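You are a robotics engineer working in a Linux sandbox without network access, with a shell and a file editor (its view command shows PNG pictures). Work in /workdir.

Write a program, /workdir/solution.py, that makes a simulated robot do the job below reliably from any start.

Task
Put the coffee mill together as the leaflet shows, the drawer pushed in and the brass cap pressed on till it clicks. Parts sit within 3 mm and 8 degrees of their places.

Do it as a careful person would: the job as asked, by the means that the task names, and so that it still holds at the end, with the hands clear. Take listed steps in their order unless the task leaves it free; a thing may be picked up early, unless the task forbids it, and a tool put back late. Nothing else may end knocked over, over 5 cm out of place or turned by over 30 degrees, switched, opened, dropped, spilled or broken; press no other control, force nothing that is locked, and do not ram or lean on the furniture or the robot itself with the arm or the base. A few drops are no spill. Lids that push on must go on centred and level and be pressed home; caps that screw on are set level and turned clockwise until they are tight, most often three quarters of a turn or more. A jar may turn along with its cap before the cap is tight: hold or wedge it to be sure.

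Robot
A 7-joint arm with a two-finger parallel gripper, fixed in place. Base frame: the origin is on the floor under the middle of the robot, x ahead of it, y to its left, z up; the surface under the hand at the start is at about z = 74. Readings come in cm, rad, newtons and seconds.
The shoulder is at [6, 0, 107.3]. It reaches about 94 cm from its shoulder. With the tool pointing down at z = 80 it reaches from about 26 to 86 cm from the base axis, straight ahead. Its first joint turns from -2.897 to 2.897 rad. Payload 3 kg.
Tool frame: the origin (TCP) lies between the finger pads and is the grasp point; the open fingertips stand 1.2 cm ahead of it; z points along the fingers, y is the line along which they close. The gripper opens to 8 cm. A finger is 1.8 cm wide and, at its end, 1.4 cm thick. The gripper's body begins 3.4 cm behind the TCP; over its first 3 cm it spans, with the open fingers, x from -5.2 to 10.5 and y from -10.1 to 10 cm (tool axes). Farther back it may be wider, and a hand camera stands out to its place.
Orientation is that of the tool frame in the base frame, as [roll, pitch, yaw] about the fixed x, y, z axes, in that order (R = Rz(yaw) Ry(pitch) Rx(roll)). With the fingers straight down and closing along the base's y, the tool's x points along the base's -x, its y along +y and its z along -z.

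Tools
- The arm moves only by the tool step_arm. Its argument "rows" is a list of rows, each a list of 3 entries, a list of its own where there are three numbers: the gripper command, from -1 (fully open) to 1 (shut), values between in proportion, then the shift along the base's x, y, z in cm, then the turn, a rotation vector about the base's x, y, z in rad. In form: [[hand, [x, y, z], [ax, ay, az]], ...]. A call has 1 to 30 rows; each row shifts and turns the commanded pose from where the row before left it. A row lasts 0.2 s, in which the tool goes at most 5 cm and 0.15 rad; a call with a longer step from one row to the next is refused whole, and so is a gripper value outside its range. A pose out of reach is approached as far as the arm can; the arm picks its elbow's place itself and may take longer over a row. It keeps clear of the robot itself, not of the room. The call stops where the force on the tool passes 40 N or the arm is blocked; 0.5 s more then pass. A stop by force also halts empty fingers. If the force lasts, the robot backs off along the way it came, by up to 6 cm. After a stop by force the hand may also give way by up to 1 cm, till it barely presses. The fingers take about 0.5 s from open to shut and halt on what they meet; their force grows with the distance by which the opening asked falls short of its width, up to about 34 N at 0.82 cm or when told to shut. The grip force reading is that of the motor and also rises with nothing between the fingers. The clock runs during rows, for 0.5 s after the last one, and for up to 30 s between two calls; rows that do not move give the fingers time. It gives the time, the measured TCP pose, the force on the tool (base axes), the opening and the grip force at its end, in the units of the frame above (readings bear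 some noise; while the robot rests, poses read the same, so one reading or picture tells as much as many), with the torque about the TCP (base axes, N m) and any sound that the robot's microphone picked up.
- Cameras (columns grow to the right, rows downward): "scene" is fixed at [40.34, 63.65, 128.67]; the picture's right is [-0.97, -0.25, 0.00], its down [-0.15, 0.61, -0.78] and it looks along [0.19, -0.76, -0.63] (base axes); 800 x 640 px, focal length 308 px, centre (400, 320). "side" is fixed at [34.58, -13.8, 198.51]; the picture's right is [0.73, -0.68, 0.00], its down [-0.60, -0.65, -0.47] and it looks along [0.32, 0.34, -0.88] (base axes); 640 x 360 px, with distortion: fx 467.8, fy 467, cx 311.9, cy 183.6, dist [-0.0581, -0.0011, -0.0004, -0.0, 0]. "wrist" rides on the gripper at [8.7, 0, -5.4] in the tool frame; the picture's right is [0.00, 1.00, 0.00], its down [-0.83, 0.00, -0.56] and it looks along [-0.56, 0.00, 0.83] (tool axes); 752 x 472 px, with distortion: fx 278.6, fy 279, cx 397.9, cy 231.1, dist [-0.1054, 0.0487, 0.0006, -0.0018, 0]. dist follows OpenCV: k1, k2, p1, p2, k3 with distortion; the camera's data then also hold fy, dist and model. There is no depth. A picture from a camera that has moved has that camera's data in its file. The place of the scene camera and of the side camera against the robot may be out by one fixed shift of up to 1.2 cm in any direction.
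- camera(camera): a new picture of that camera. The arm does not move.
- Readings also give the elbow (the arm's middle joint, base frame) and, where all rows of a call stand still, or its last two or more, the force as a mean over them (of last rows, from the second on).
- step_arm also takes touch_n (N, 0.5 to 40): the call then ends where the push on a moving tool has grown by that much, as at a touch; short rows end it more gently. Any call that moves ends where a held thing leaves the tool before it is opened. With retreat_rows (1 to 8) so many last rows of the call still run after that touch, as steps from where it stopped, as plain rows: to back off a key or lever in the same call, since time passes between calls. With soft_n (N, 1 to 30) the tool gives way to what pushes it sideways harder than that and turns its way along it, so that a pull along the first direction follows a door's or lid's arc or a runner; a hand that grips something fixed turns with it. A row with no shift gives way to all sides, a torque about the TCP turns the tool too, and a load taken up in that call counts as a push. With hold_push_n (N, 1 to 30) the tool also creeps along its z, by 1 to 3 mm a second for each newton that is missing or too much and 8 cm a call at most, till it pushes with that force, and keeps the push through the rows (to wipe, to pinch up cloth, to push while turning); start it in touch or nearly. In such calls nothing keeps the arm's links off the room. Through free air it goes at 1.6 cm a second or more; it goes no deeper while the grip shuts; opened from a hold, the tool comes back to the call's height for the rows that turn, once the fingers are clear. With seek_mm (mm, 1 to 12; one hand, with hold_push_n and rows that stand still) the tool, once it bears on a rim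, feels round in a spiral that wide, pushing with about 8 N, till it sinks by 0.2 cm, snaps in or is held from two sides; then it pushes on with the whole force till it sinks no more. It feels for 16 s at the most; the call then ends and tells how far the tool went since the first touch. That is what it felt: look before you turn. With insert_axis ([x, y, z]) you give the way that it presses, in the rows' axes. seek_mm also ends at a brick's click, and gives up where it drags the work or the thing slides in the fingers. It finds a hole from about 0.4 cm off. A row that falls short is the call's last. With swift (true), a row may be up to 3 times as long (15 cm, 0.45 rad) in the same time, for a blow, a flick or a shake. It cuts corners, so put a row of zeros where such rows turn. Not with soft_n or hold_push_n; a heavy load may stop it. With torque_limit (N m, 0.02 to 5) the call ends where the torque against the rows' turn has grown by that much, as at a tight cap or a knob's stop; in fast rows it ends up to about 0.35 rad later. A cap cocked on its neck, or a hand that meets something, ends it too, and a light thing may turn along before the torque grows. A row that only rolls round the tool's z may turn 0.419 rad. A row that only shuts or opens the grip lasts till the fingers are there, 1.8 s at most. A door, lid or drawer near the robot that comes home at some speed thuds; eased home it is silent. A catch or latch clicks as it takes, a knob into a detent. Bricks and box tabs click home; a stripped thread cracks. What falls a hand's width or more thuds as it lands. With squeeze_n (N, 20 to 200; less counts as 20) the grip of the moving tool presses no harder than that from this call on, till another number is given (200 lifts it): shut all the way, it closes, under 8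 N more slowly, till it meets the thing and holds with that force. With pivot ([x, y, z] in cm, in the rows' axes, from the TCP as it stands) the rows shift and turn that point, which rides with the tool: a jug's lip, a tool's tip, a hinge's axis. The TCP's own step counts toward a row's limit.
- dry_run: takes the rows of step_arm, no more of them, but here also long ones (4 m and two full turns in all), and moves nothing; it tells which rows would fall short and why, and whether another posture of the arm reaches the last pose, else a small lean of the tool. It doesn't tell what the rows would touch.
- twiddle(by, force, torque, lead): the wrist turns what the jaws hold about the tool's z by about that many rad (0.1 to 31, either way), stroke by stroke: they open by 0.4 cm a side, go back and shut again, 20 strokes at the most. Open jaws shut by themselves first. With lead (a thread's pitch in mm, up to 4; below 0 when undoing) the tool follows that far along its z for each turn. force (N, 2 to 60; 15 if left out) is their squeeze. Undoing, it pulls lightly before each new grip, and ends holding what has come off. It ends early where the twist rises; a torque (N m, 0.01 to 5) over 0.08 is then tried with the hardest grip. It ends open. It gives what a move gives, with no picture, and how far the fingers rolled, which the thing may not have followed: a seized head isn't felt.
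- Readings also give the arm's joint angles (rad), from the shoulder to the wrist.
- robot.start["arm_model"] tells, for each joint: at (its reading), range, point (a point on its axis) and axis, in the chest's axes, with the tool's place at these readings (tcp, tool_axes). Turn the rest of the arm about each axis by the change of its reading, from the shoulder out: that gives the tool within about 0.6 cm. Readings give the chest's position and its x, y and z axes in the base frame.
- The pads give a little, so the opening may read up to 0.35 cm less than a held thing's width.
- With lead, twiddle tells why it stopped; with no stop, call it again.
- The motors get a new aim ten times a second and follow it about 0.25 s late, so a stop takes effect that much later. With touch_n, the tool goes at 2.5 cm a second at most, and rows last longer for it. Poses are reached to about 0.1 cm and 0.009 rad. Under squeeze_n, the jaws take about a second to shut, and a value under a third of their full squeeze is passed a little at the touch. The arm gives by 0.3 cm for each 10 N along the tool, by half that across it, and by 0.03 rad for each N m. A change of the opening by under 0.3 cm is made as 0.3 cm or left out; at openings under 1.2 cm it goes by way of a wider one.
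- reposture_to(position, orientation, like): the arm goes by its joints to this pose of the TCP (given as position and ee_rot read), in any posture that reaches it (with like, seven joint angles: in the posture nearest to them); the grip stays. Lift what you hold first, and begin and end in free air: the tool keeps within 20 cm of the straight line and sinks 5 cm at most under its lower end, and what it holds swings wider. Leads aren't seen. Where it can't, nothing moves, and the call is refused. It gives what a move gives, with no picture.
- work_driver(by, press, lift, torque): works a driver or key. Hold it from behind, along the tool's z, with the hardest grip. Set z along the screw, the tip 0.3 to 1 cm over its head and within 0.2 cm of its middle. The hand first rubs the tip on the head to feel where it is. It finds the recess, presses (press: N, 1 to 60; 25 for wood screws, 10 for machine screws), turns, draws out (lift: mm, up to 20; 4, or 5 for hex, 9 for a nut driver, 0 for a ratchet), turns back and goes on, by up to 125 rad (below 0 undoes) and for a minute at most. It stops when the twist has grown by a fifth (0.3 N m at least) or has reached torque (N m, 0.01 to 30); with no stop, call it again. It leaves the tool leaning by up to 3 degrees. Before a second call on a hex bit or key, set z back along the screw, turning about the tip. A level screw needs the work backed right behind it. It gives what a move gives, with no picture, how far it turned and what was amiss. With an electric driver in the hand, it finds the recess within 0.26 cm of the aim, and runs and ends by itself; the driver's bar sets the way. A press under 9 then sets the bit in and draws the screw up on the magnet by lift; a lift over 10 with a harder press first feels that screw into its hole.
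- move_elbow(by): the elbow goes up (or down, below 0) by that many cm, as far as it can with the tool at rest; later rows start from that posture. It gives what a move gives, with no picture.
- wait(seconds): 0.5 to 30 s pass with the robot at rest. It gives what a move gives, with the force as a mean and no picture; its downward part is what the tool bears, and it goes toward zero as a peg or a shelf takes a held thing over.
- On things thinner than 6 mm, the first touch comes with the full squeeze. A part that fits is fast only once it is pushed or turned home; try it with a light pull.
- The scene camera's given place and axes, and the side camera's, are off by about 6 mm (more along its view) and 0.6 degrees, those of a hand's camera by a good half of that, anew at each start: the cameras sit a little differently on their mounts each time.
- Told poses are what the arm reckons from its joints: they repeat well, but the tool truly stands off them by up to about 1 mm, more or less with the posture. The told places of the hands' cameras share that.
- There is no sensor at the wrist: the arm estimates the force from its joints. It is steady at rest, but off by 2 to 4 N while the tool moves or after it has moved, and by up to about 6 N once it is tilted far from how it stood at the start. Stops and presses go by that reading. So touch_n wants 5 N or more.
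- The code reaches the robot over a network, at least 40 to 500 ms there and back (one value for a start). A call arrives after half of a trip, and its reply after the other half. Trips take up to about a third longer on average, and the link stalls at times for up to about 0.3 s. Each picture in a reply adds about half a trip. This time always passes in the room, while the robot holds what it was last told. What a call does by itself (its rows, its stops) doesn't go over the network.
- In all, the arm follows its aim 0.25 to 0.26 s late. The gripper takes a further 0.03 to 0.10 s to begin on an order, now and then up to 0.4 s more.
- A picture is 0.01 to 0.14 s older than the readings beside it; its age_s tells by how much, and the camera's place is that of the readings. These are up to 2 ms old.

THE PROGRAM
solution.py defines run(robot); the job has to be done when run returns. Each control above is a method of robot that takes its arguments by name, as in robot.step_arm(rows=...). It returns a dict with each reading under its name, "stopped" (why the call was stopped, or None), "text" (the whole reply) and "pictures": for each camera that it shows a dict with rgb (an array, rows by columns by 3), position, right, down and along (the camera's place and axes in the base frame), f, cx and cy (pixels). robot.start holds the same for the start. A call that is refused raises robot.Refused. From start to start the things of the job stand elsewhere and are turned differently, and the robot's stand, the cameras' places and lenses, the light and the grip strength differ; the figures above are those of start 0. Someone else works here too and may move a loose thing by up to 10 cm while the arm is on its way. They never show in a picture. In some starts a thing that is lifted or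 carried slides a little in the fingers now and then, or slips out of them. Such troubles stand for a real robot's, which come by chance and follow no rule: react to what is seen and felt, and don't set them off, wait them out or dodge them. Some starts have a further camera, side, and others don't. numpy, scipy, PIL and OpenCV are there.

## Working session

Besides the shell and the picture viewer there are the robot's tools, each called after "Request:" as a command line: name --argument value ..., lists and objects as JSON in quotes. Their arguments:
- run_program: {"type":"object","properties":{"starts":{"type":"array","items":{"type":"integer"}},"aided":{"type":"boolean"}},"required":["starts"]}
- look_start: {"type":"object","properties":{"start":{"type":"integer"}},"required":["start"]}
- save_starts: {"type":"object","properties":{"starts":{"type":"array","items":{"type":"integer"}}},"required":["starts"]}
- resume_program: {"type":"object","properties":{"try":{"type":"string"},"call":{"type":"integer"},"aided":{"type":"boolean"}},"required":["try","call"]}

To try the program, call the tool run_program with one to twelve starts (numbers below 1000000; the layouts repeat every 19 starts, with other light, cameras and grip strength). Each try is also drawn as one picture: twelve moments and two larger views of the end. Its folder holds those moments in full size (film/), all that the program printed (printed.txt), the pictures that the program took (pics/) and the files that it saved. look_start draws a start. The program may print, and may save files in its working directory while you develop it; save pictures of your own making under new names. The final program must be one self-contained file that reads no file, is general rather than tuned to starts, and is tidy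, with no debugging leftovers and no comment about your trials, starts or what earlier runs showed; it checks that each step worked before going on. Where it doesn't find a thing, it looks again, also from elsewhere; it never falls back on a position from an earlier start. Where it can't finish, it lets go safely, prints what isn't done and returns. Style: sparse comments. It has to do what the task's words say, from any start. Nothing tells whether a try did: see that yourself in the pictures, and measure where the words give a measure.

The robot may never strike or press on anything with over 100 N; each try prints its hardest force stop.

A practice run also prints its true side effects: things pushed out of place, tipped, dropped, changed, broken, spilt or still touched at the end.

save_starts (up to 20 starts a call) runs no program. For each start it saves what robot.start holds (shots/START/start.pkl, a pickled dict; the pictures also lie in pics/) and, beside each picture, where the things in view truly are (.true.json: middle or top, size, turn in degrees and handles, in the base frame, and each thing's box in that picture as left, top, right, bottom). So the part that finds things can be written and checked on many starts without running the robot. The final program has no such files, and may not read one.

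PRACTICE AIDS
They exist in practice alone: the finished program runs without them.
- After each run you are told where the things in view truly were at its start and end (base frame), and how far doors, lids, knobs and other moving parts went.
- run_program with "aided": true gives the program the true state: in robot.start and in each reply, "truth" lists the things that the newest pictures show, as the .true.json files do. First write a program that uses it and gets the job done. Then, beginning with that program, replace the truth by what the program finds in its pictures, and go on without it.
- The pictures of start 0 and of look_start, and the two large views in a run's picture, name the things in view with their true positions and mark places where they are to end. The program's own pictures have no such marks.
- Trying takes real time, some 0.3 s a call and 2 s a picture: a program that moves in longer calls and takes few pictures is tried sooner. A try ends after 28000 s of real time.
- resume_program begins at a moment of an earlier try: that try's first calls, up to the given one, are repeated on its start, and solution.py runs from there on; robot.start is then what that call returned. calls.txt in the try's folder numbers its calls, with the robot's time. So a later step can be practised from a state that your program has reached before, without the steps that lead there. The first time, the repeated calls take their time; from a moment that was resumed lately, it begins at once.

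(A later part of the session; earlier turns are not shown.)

View /workdir/runs/066_start5016/film.png

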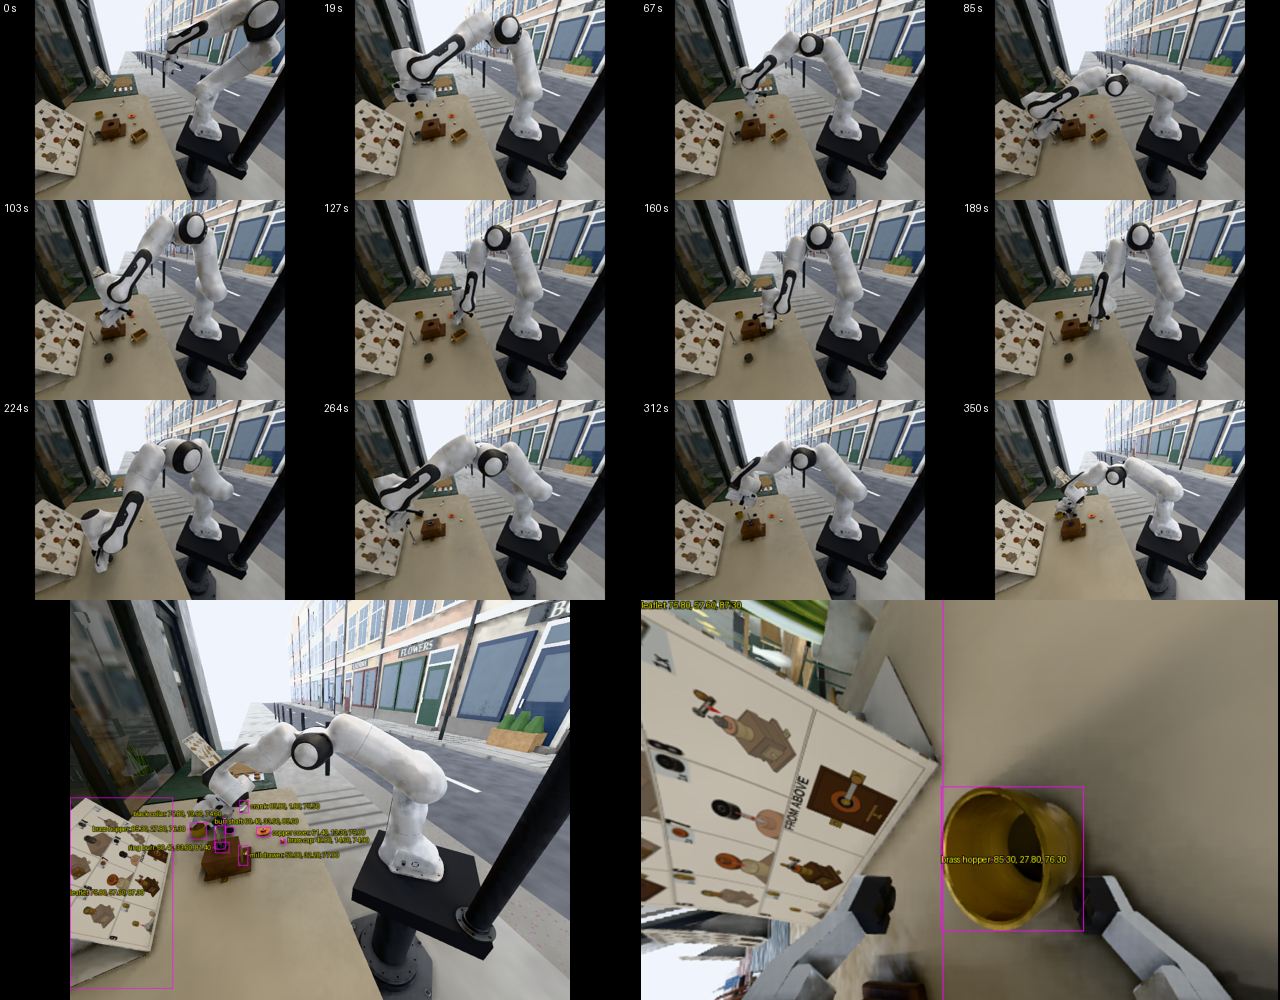

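View /workdir/runs/066_start5010/film.png

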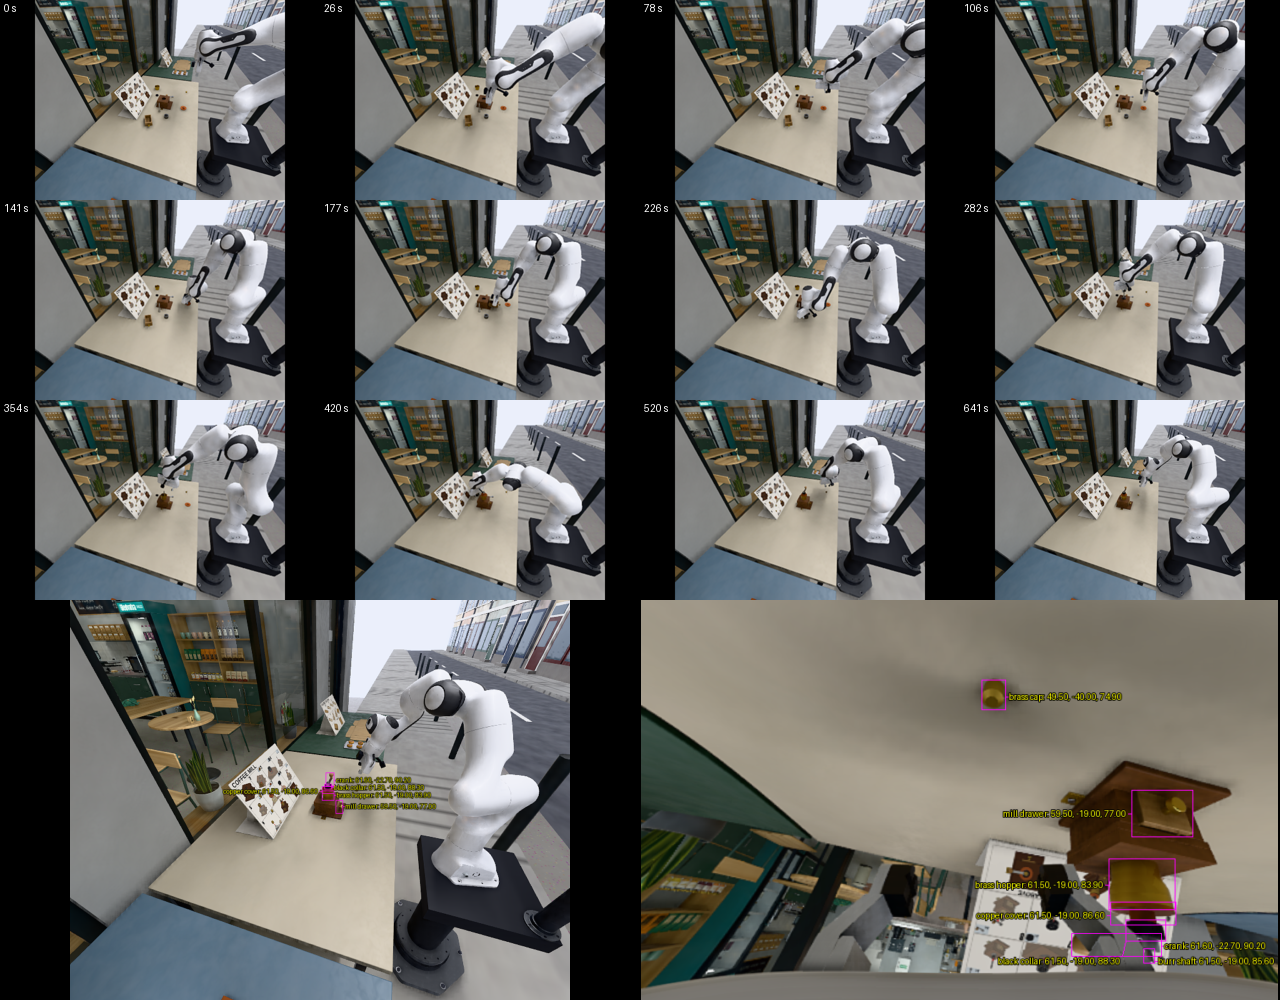

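Request:
resume_program --try "066_start5016" --call 171

```text
start 5016: the program ran to its end; ended at 344 s after 0 calls; force stops 0; side effects: none; picture: runs/067_start5016/film.png
truly, at the start (base frame, cm): mill drawer middle [40.7, 29.1, 76.0], turned 161.0 degrees; ring burr middle [66.8, 40.9, 75.3], turned 75.0 degrees; burr shaft middle [62.8, 45.8, 79.5], turned -38.0 degrees; brass hopper middle [85.6, 27.4, 76.3], turned -67.0 degrees; copper cover middle [61.4, 13.3, 75.0], turned 5.0 degrees; black collar middle [75.8, 19.6, 74.6], turned 61.0 degrees; crank middle [85.8, 1.8, 75.5], turned -67.0 degrees; brass cap middle [52.2, 19.9, 74.9], turned -28.0 degrees
truly, at the end (base frame, cm): mill drawer middle [59.0, 32.2, 77.0], turned -45.0 degrees; ring burr middle [60.4, 33.6, 81.4], turned 63.0 degrees; burr shaft middle [60.4, 33.6, 85.6], turned -34.0 degrees; brass hopper middle [85.3, 27.8, 76.3], turned -68.0 degrees; copper cover middle [61.4, 13.3, 75.0], turned 5.0 degrees; black collar middle [75.8, 19.6, 74.6], turned 61.0 degrees; crank middle [85.8, 1.8, 75.5], turned -67.0 degrees; brass cap middle [49.8, 14.6, 74.9], turned -25.0 degrees; leaflet middle [75.8, 57.6, 87.3], turned -34.0 degrees
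['clock: 343.8', 'position: [83.41, 26.71, 78.99]', 'ee_rot: [-2.267, -0.475, -0.159]', 'contact_force: [-1.6, -1.0, 0.2]', 'opening: 7.48', 'joint angles: [0.281, 1.107, -0.009, 1.213, 1.545, 0.614, 2.084]', 'elbow: [36.73, 8.8, 114.1]', 'out of reach, approached as far as the arm can: row 1 (row 1: joint 7 at its end (1 is at the shoulder); short by 1.0 cm and 0.122 rad)', "joints allow a turn about the tool's z of: [0.0, -5.76]"]
```

Request:
resume_program --try "066_start5016" --call 166

```text
start 5016: the program ran to its end; ended at 337 s after 0 calls; force stops 0; side effects: none; picture: runs/068_start5016/film.png
truly, at the start (base frame, cm): mill drawer middle [40.7, 29.1, 76.0], turned 161.0 degrees; ring burr middle [66.8, 40.9, 75.3], turned 75.0 degrees; burr shaft middle [62.8, 45.8, 79.5], turned -38.0 degrees; brass hopper middle [85.6, 27.4, 76.3], turned -67.0 degrees; copper cover middle [61.4, 13.3, 75.0], turned 5.0 degrees; black collar middle [75.8, 19.6, 74.6], turned 61.0 degrees; crank middle [85.8, 1.8, 75.5], turned -67.0 degrees; brass cap middle [52.2, 19.9, 74.9], turned -28.0 degrees
truly, at the end (base frame, cm): mill drawer middle [59.0, 32.2, 77.0], turned -45.0 degrees; ring burr middle [60.4, 33.6, 81.4], turned 63.0 degrees; burr shaft middle [60.4, 33.6, 85.6], turned -34.0 degrees; brass hopper middle [85.3, 27.8, 76.3], turned -68.0 degrees; copper cover middle [61.4, 13.3, 75.0], turned 5.0 degrees; black collar middle [75.8, 19.6, 74.6], turned 61.0 degrees; crank middle [85.8, 1.8, 75.5], turned -67.0 degrees; brass cap middle [49.8, 14.6, 74.9], turned -25.0 degrees; leaflet middle [75.8, 57.6, 87.3], turned -34.0 degrees
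['clock: 336.6', 'position: [83.71, 26.82, 78.78]', 'ee_rot: [-2.292, -0.499, -0.114]', 'contact_force: [5.0, -1.4, 10.7]', 'opening: 7.48', 'joint angles: [0.312, 1.126, -0.065, 1.182, 1.55, 0.648, 2.077]', 'elbow: [36.73, 9.4, 113.4]', "joints allow a turn about the tool's z of: [0.0, -5.585]"]
```

Request:
resume_program --try "066_start5010" --call 349

```text
start 5010: the program ran to its end; ended at 628 s after 0 calls; force stops 0; side effects: none; picture: runs/069_start5010/film.png
truly, at the start (base frame, cm): mill drawer middle [67.7, 8.3, 76.0], turned -154.0 degrees; ring burr middle [54.5, -1.9, 75.3], turned -84.0 degrees; burr shaft middle [62.8, -7.2, 79.5], turned -116.0 degrees; brass hopper middle [77.3, -45.9, 76.3], turned 106.0 degrees; copper cover middle [41.1, -18.3, 75.0], turned 109.0 degrees; black collar middle [73.1, -32.3, 74.6], turned -54.0 degrees; crank middle [58.6, -34.0, 75.5], turned 12.0 degrees; brass cap middle [41.1, -48.7, 74.9], turned -85.0 degrees
truly, at the end (base frame, cm): mill drawer middle [59.5, -19.0, 77.0], turned -90.0 degrees; ring burr middle [61.5, -19.0, 81.4], turned -81.0 degrees; burr shaft middle [61.5, -19.0, 85.6], turned -149.0 degrees; brass hopper middle [61.5, -19.0, 83.9], turned 118.0 degrees; copper cover middle [61.5, -19.0, 86.6], turned 113.0 degrees; black collar middle [61.5, -19.0, 88.3], turned -60.0 degrees; crank middle [61.6, -22.7, 90.2], turned -89.0 degrees; brass cap middle [49.5, -40.0, 74.9], turned 63.0 degrees
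['clock: 628.2', 'position: [49.22, -39.85, 88.81]', 'ee_rot: [-2.787, 0.349, -2.335]', 'contact_force: [-0.1, -1.3, -1.4]', 'opening: 3.06', 'joint angles: [-1.216, 0.681, 0.386, 1.637, -2.864, -0.572, 1.237]', 'elbow: [17.9, -23.21, 126.99]', 'out of reach, approached as far as the arm can: row 12 (row 12: joint 5, 6 at its end (1 is at the shoulder); short by 0.2 cm and 0.07 rad)', "joints allow a turn about the tool's z of: [0.873, -4.712]"]
```

```bash
cd /workdir && cat src/*.py > solution.py && wc -l src/*.py && cat src/1_geometry.py src/2_arm.py
```

```text
  241 src/1_geometry.py
  190 src/2_arm.py
  351 src/3_vision.py
  414 src/4_plan.py
  264 src/5_scout.py
  272 src/6_job.py
 1732 total
"""Assembles the coffee mill: drawer, ring burr, shaft, hopper, cover, collar, crank, cap.

Things are found by fitting their shapes to the wrist camera's pictures. Lengths are in cm,
poses are 4x4 matrices. The mill's frame lies on the table under its socket, x toward its back.
"""
import itertools
from contextlib import suppress
from dataclasses import dataclass

import cv2
import numpy as np
from numpy.linalg import inv, norm
from scipy.ndimage import maximum_filter
from scipy.spatial import ConvexHull, KDTree
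from scipy.spatial.transform import Rotation

TABLE = 74.0
FINGERTIP = 1.23
UP = np.array([0.0, 0.0, 1.0])
QUARTER = np.pi / 2


# Geometry

def shift(x=0.0, y=0.0, z=0.0):
    pose = np.eye(4)
    pose[:3, 3] = x, y, z
    return pose


def turn(x=0.0, y=0.0, z=0.0):
    pose = np.eye(4)
    pose[:3, :3] = cv2.Rodrigues(np.array([x, y, z], float))[0]
    return pose


def twist(six):
    return shift(*six[:3]) @ turn(*six[3:])


def apply(pose, points):
    return np.asarray(points) @ pose[:3, :3].T + pose[:3, 3]


def unit(vectors):
    return vectors / np.maximum(norm(vectors, axis=-1, keepdims=True), 1e-12)


def wrap(angle):
    return (angle + np.pi) % (2 * np.pi) - np.pi


def heading(vector):
    return np.arctan2(vector[1], vector[0])


def rotvec(pose):
    return Rotation.from_matrix(pose[:3, :3]).as_rotvec()


def swing(a, b):
    """The rotation vector that takes the unit vector a to b by the shortest way."""
    axis = np.cross(a, b)
    return unit(axis) * np.arctan2(norm(axis), a @ b)


def tilt(pose):
    return np.arccos(np.clip(pose[2, 2], -1, 1))


def grid(xs, ys, z=0.0):
    x, y = np.meshgrid(xs, ys, indexing="ij")
    return np.stack([x, y, np.full(x.shape, z)], -1)


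# Shapes

def lathe(profile, pose=np.eye(4), sides=40):
    profile = np.array(profile, float)
    angles = np.arange(sides) * 2 * np.pi / sides
    radius, height = profile[:, :1], profile[:, 1:]
    points = np.stack([radius * np.cos(angles), radius * np.sin(angles), height + 0 * angles], -1)
    a = np.arange((len(profile) - 1) * sides)
    b = a - a % sides + (a + 1) % sides
    faces = np.r_[np.c_[a, b, b + sides], np.c_[a, b + sides, a + sides]]
    return apply(pose, points.reshape(-1, 3)), faces


def hull(points):
    solid = ConvexHull(points)
    faces = solid.simplices.copy()
    a, b, c = solid.points[faces].swapaxes(0, 1)
    inward = (np.cross(b - a, c - a) * solid.equations[:, :3]).sum(1) < 0
    faces[inward] = faces[inward, ::-1]
    return solid.points, faces


def corners(xs, ys, zs):
    return np.array(list(itertools.product(xs, ys, zs)), float)


def block(xs, ys, zs, bevel=0.0):
    points = corners(xs, ys, zs)
    if bevel:
        inward = np.sign(points.mean(0) - points) * bevel
        points = np.vstack([points + inward * (1 - axis) for axis in np.eye(3)])
    return hull(points)


class Shape:
    """A triangle mesh made of pieces: (mesh, material, whether its creases show)."""

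    def __init__(self, *pieces, spacing=0.35):
        points, faces, materials, sharp = np.zeros((0, 3)), [], [], []
        for (vertices, triangles), material, creased in pieces:
            vertices, same = np.unique(vertices.round(5) + 0.0, axis=0, return_inverse=True)
            faces.append(same.ravel()[triangles] + len(points))
            points = np.vstack([points, vertices])
            materials += [material] * len(triangles)
            sharp += [creased] * len(triangles)
        faces = np.vstack(faces)
        a, b, c = points[faces].swapaxes(0, 1)
        normals = np.cross(b - a, c - a)
        area = norm(normals, axis=1) / 2
        real = area > 1e-9
        faces, area = faces[real], area[real]
        self.points, self.triangles, self.normals = points, points[faces], unit(normals[real])
        self.middle = (points.min(0) + points.max(0)) / 2
        self.radius = norm(points - self.middle, axis=1).max()

        sides = {}
        for index, face in enumerate(faces):
            for pair in itertools.combinations(sorted(face), 2):
                sides.setdefault(pair, []).append(index)
        self.edges = points[np.array(list(sides))]
        self.sides = np.array([(both[0], both[-1]) for both in sides.values()])
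        bent = self.normals[self.sides].prod(1).sum(1) < 0.85
        self.creases = bent & np.array(sharp)[real][self.sides[:, 0]]

        chance = np.random.default_rng(0)
        picked = chance.choice(len(faces), max(300, int(area.sum() / spacing**2)), p=area / area.sum())
        weights = chance.dirichlet(np.ones(3), len(picked))
        self.skin = (self.triangles[picked] * weights[..., None]).sum(1)
        self.skin_normals = self.normals[picked]
        self.skin_materials = np.array(materials)[real][picked]
        self.cloud = np.vstack([self.skin, points, self._along(self.edges[bent], spacing)[0]])

    @staticmethod
    def _along(edges, step):
        vectors = edges[:, 1] - edges[:, 0]
        ends = np.cumsum(norm(vectors, axis=1))
        at = np.arange(step / 2, ends.max(initial=0), step)
        which = np.searchsorted(ends, at)
        tangents = unit(vectors[which])
        return edges[which, 1] - tangents * (ends[which] - at)[:, None], tangents

    def _facing(self, eye):
        return ((eye - self.triangles[:, 0]) * self.normals).sum(1) > 0

    def hides(self, eye, points):
        rays = points - eye
        near = norm(np.cross(unit(rays), self.middle - eye), axis=1) < self.radius
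        if near.any():
            a, b, c = (self.triangles[self._facing(eye)] - eye).swapaxes(0, 1)
            u, v, w = (rays[near] @ np.cross(p, q).T for p, q in ((a, b), (b, c), (c, a)))
            before = (a * np.cross(b, c)).sum(1) > 0.998 * (u + v + w)
            near[near] = ((u <= 0) & (v <= 0) & (w <= 0) & before).any(1)
        return near

    def outline(self, eye, step):
        """Points and tangents on the silhouettes and creases seen from eye."""
        first, second = self._facing(eye)[self.sides].T
        points, tangents = self._along(self.edges[(first != second) | (self.creases & first)], step)
        seen = ~self.hides(eye, points)
        return points[seen], tangents[seen]


def bore(radius, top, pose=np.eye(4), sides=40):
    """The mouth of a hole, as a disc just proud of the face that it is in."""
    return lathe([(radius, top - 0.15), (radius, top + 0.002), (0, top + 0.002)], pose, sides), "", True


UNDER = turn(x=np.pi)
MILL = Shape(
    (block((-4.98, 5.58), (-5.58, 5.58), (5.22, 7.58)), "walnut", True),
    (block((-4.96, 5.16), (2.91, 5.16), (1.0, 5.4)), "walnut", False),
    (block((-4.96, 5.16), (-5.16, -2.91), (1.0, 5.4)), "walnut", False),
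    (block((4.0, 5.17), (-5.0, 5.0), (0.8, 5.4)), "walnut", False),
    (block((-8.48, 6.36), (-6.36, 6.36), (0.02, 1.0), 0.17), "walnut", False),
    (block((-1.2, 1.2), (-8.6, 8.6), (0.0, 0.24)), "brass", False),
    bore(2.04, 7.58),
)
DRAWER = Shape(
    (block((-0.73, 0.0), (-2.97, 2.97), (0.04, 4.14), 0.08), "oak", False),
    (block((-0.3, 8.6), (-2.77, 2.77), (0.0, 3.8)), "oak", True),
    (block((-0.3, 8.15), (-2.32, 2.32), (3.6, 3.802)), "oak", True),
    (lathe([(0.35, 0.5), (0.35, 1.83), (0.9, 1.83), (0.9, 2.4), (0.8, 2.5), (0, 2.5)],
           shift(z=2.23) @ turn(y=-QUARTER), 24), "brass", False),
)
RING = Shape(
    (lathe([(0, 0), (1.99, 0), (1.99, 2.62), (0, 2.62)]), "iron", True),
    bore(1.42, 2.62), bore(1.42, 0, UNDER),
)
SHAFT = Shape(
    (lathe([(0, 0), (1.22, 0), (1.22, 0.38), (0.55, 2.4), (0.4, 2.4), (0.4, 9.83), (0.3, 9.83),
            (0.3, 10.87), (0.18, 11.0), (0, 11.0)], sides=24), "steel", False),
)
HOPPER = Shape(
    (lathe([(2.06, 0), (2.47, 0), (2.47, 1.85), (2.79, 2.8), (2.96, 4.62), (2.75, 4.62), (2.06, 1.9),
            (2.06, 0)]), "brass", False),
    (lathe([(2.8, 4.618), (2.748, 4.618), (2.72, 4.52)]), "", True),
)
COVER = Shape(
    (lathe([(0, 0), (2.4, 0), (2.4, 0.56), (2.96, 0.56), (2.96, 0.99), (0, 0.99)]), "copper", False),
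    (lathe([(1.2, 0.8), (1.2, 2.1), (0, 2.1)]), "copper", True),
    bore(0.56, 2.1), bore(0.56, 0, UNDER),
)
COLLAR = Shape(
    (lathe([(0, 0.03), (1.6, 0.03), (1.6, 1.21), (0, 1.21)]), "black", True),
    bore(0.56, 1.21), bore(0.56, -0.03, UNDER),
)
CRANK = Shape(
    (lathe([(0, 0), (1.0, 0), (1.0, 1.04), (0, 1.04)], sides=32), "steel", True),
    (block((0.5, 7.5), (-0.57, 0.57), (0.16, 0.4)), "steel", False),
    (lathe([(0.39, 0.3), (1.07, 1.76), (1.09, 2.71), (0.91, 3.0), (0, 3.0)], shift(6.8), 32), "beech", False),
    bore(0.41, 1.04, turn(z=QUARTER), 6),
)
CAP = Shape(
    (lathe([(0, 0), (0.9, 0), (0.9, 1.41), (0.5, 1.82), (0, 1.82)], sides=32), "brass", True),
    bore(0.35, 0, UNDER),
)
LEAFLET = Shape(
    (hull(apply(shift(z=1.35) @ turn(y=-np.pi / 3), corners((0, 29.7), (-21, 21), (-0.2, 0)))), "paper", False),
    spacing=1.0,
)
FINGER = Shape(
    (block((-0.9, 0.9), (0.0, 1.5), (-0.7, 1.2)), "", True),
    (hull(np.r_[corners((-0.9, 0.9), (0.8, 1.7), [-0.5]), corners((-1.2, 1.2), (0.3, 2.8), [-3.8])]), "", True),
)
PALM = Shape((block((-1.2, 1.2), (-10.3, 10.3), (-10.0, -3.4)), "", True))


# The arm

class Dropped(Exception):
    """The held part has left the fingers."""


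class Failed(Exception):
    """A step did not work."""


def pointing(yaw, lean=0.0):
    """Fingers down with the camera looking along yaw; lean raises the camera's side."""
    return turn(z=yaw) @ turn(y=np.pi + lean)


class Arm:
    def __init__(self, robot):
        self.robot = robot
        self.reading = robot.start
        self.grip = -1.0
        self.holding = False
        self.clicked = False
        model = robot.start["arm_model"]
        points = np.array(model["point"] + [model["tcp"]]) + robot.start["chest position"]
        self.shoulder = points[1]
        self.upper, self.fore = norm(points[3] - points[1]), norm(points[5] - points[3])
        self.hand_length = (points[7] - points[5]) @ model["axis"][6]
        self.hand_offset = norm(np.cross(points[7] - points[5], model["axis"][6]))
        self.roll_range = model["range"][6]

    @property
    def pose(self):
        pose = shift(*self.reading["position"])
        pose[:3, :3] = Rotation.from_euler("xyz", self.reading["ee_rot"]).as_matrix()
        return pose

    @property
    def opening(self):
        return self.reading["opening"]

    @property
    def twisted(self):
        """Whether the shoulder has swung toward its mirrored posture, in which the first joint runs out."""
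        return abs(self.reading["joint angles"][2]) > 1.2

    def bearing(self, point):
        return heading(point[:2] - self.shoulder[:2])

    def posture(self, pose):
        """Elbow, wrist, wrist bend and last joint's angle with the elbow up."""
        along = pose[:3, 2]
        flange = pose[:3, 3] - self.hand_length * along
        wrist = flange - self.hand_offset * unit(flange - self.shoulder)
        for _ in range(5):
            span = wrist - self.shoulder
            length, out = norm(span), unit(span)
            ahead = min((length**2 + self.upper**2 - self.fore**2) / (2 * length), self.upper)
            elbow = self.shoulder + ahead * out + np.sqrt(self.upper**2 - ahead**2) * unit(UP - out[2] * out)
            forearm = unit(wrist - elbow)
            onward = forearm + 0.5 * unit(out * [1, 1, 0])
            side = unit(onward - (onward @ along) * along)
            side *= np.sign(np.cross(side, along) @ np.cross(UP, out)) or 1
            wrist = flange - self.hand_offset * side
        bend = np.arctan2(forearm @ side, forearm @ along)
        roll, easiest = np.arctan2(side @ pose[:3, 1], -side @ pose[:3, 0]), np.mean(self.roll_range)
        return elbow, wrist, bend, easiest + wrap(roll - easiest)

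    def strain(self, pose):
        """Near 0 where the arm is at ease, 1 or more where it cannot go."""
        _, wrist, bend, roll = self.posture(pose)
        span = norm(wrist - self.shoulder)
        spare_roll = np.ptp(self.roll_range) / 2 - abs(roll - np.mean(self.roll_range))
        spares = ((self.upper + self.fore - span) / 5, (span - 24) / 6,
                  (bend + 0.1) / 0.4, (spare_roll - 0.2) / 0.5)
        return max(0.0, 1 - min(spares))

    def within_reach(self, pose):
        """The pose, drawn along its bearing to where the arm is at ease."""
        easy = apply(shift(*self.shoulder) @ turn(z=self.bearing(pose[:3, 3])), [50, 0, 0])
        for _ in range(20):
            if self.strain(pose) > 0.6:
                pose = shift(*0.1 * (easy - pose[:3, 3])[:2]) @ pose
        return pose

    def _rows(self, rows, **options):
        for first in range(0, len(rows), 30):
            self.reading = self.robot.step_arm(rows=rows[first:first + 30], **options)
            stopped = self.reading["stopped"]
            self.clicked |= any(sound in str(self.reading.get("heard")) for sound in ("snap", "click"))
            if self.holding and (self.opening < 0.2 or "left the tool" in (stopped or "")):
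                self.holding = False
                raise Dropped
            if stopped or "out of reach" in self.reading["text"]:
                return False
        return True

    def split(self, pose):
        """The tool's lean as a rotation vector, and its yaw, counted the way the wrist can turn."""
        lean = swing(-UP, pose[:3, 2])
        yaw = heading(-(turn(*-lean) @ pose)[:3, 0])
        easiest = self.bearing(pose[:3, 3]) - np.mean(self.roll_range)
        return np.r_[pose[:3, 3], lean, easiest + wrap(yaw - easiest)]

    def path(self, start, goal, step=3.5, spin=0.12):
        a, b = self.split(start), self.split(goal)
        count = int(np.ceil(max(1, norm((b - a)[:3]) / step, norm((b - a)[3:]) / spin)))
        while True:
            poses = [twist(v[:6]) @ pointing(v[6]) for v in np.linspace(a, b, count + 1)]
            if all(norm(rotvec(q @ inv(p))) < 0.145 for p, q in zip(poses, poses[1:])):
                return poses[1:]
            count += 1

    def move(self, *goals, step=3.5, spin=0.12, rest=0, **options):
        """Goes through the poses in straight lines; False if something stopped the tool."""
        poses = [self.pose]
        for goal in goals:
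            poses += self.path(poses[-1], goal, step, spin)
        rows = [[self.grip, (b - a)[:3, 3].tolist(), rotvec(b @ inv(a)).tolist()]
                for a, b in zip(poses, poses[1:])]
        return self._rows(rows + self._still(rest), **options)

    def travel(self, *goals, step=3.5, spin=0.12):
        """A move through free air, in stages between which the elbow is brought back up."""
        poses = [self.pose]
        for goal in goals:
            poses += self.path(poses[-1], goal, step, spin)
        for stage in np.array_split(poses[1:], np.ceil(len(poses) / 14)):
            if not self.move(*stage, step=5.0, spin=0.145):
                self.raise_elbow()
                if self.reading["stopped"] or not self.move(stage[-1], step=step, spin=spin):
                    return False
            self.raise_elbow()
        return True

    def raise_elbow(self):
        if norm(self.posture(self.pose)[0] - self.reading["elbow"]) > 9:
            self.reading = self.robot.move_elbow(by=20)

    def station(self, bearing, reach=50, height=3):
        return shift(*self.shoulder) @ turn(z=bearing) @ shift(reach, 0, height) @ pointing(0)

    def reposture(self, bearing):
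        """Goes by the joints to the plain posture that faces a bearing; False if that is refused."""
        goal = self.station(bearing)
        try:
            self.reading = self.robot.reposture_to(
                position=goal[:3, 3].tolist(), orientation=Rotation.from_matrix(goal[:3, :3]).as_euler("xyz").tolist(),
                like=[bearing, 0, 0, 2.1, 0, 1.1, 0])
        except self.robot.Refused:
            return False
        return True

    def face(self, bearing):
        """Swings round to a bearing; if the robot's own mast is in the way, passes inside it."""
        if not self.reposture(bearing):
            start = self.bearing(self.pose[:3, 3])
            aside = np.clip(start + 0.9 * np.sign(start - bearing), -3.1, 3.1)
            away = [self.station(angle, 45, 5) for angle in np.linspace(start, aside, 3)[1:]]
            overhead = [self.station(angle, 12, 38) for angle in np.linspace(aside, bearing, 4)]
            self.travel(*away, *overhead, self.station(bearing))

    def _still(self, count):
        return [[self.grip, [0, 0, 0], [0, 0, 0]]] * count

    def rest(self):
        self._rows(self._still(2))

    def settle(self, goal):
        """Goes exactly to a pose close by; False if something is in the way."""
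        for _ in range(3):
            if norm((goal - self.pose)[:3, 3]) < 0.035 and norm(rotvec(goal @ inv(self.pose))) < 0.005:
                break
            self.move(goal, step=0.5, spin=0.05, touch_n=15)
            if self.reading["stopped"]:
                return False
        return True

    def open(self, width):
        self.holding = False
        self.grip = float(np.clip(1 - width / 4, -1, 1))
        self.rest()

    def shut(self, width):
        """Closes gently on a thing; True if it is about that wide."""
        closing = [[1 - step / 4, [0, 0, 0], [0, 0, 0]] for step in np.arange(self.opening - 0.6, width - 0.5, -0.6)]
        self.grip = 1.0
        self._rows(closing + self._still(3))
        return self.opening > 0.3 and -0.6 < self.opening - width < 0.45
```

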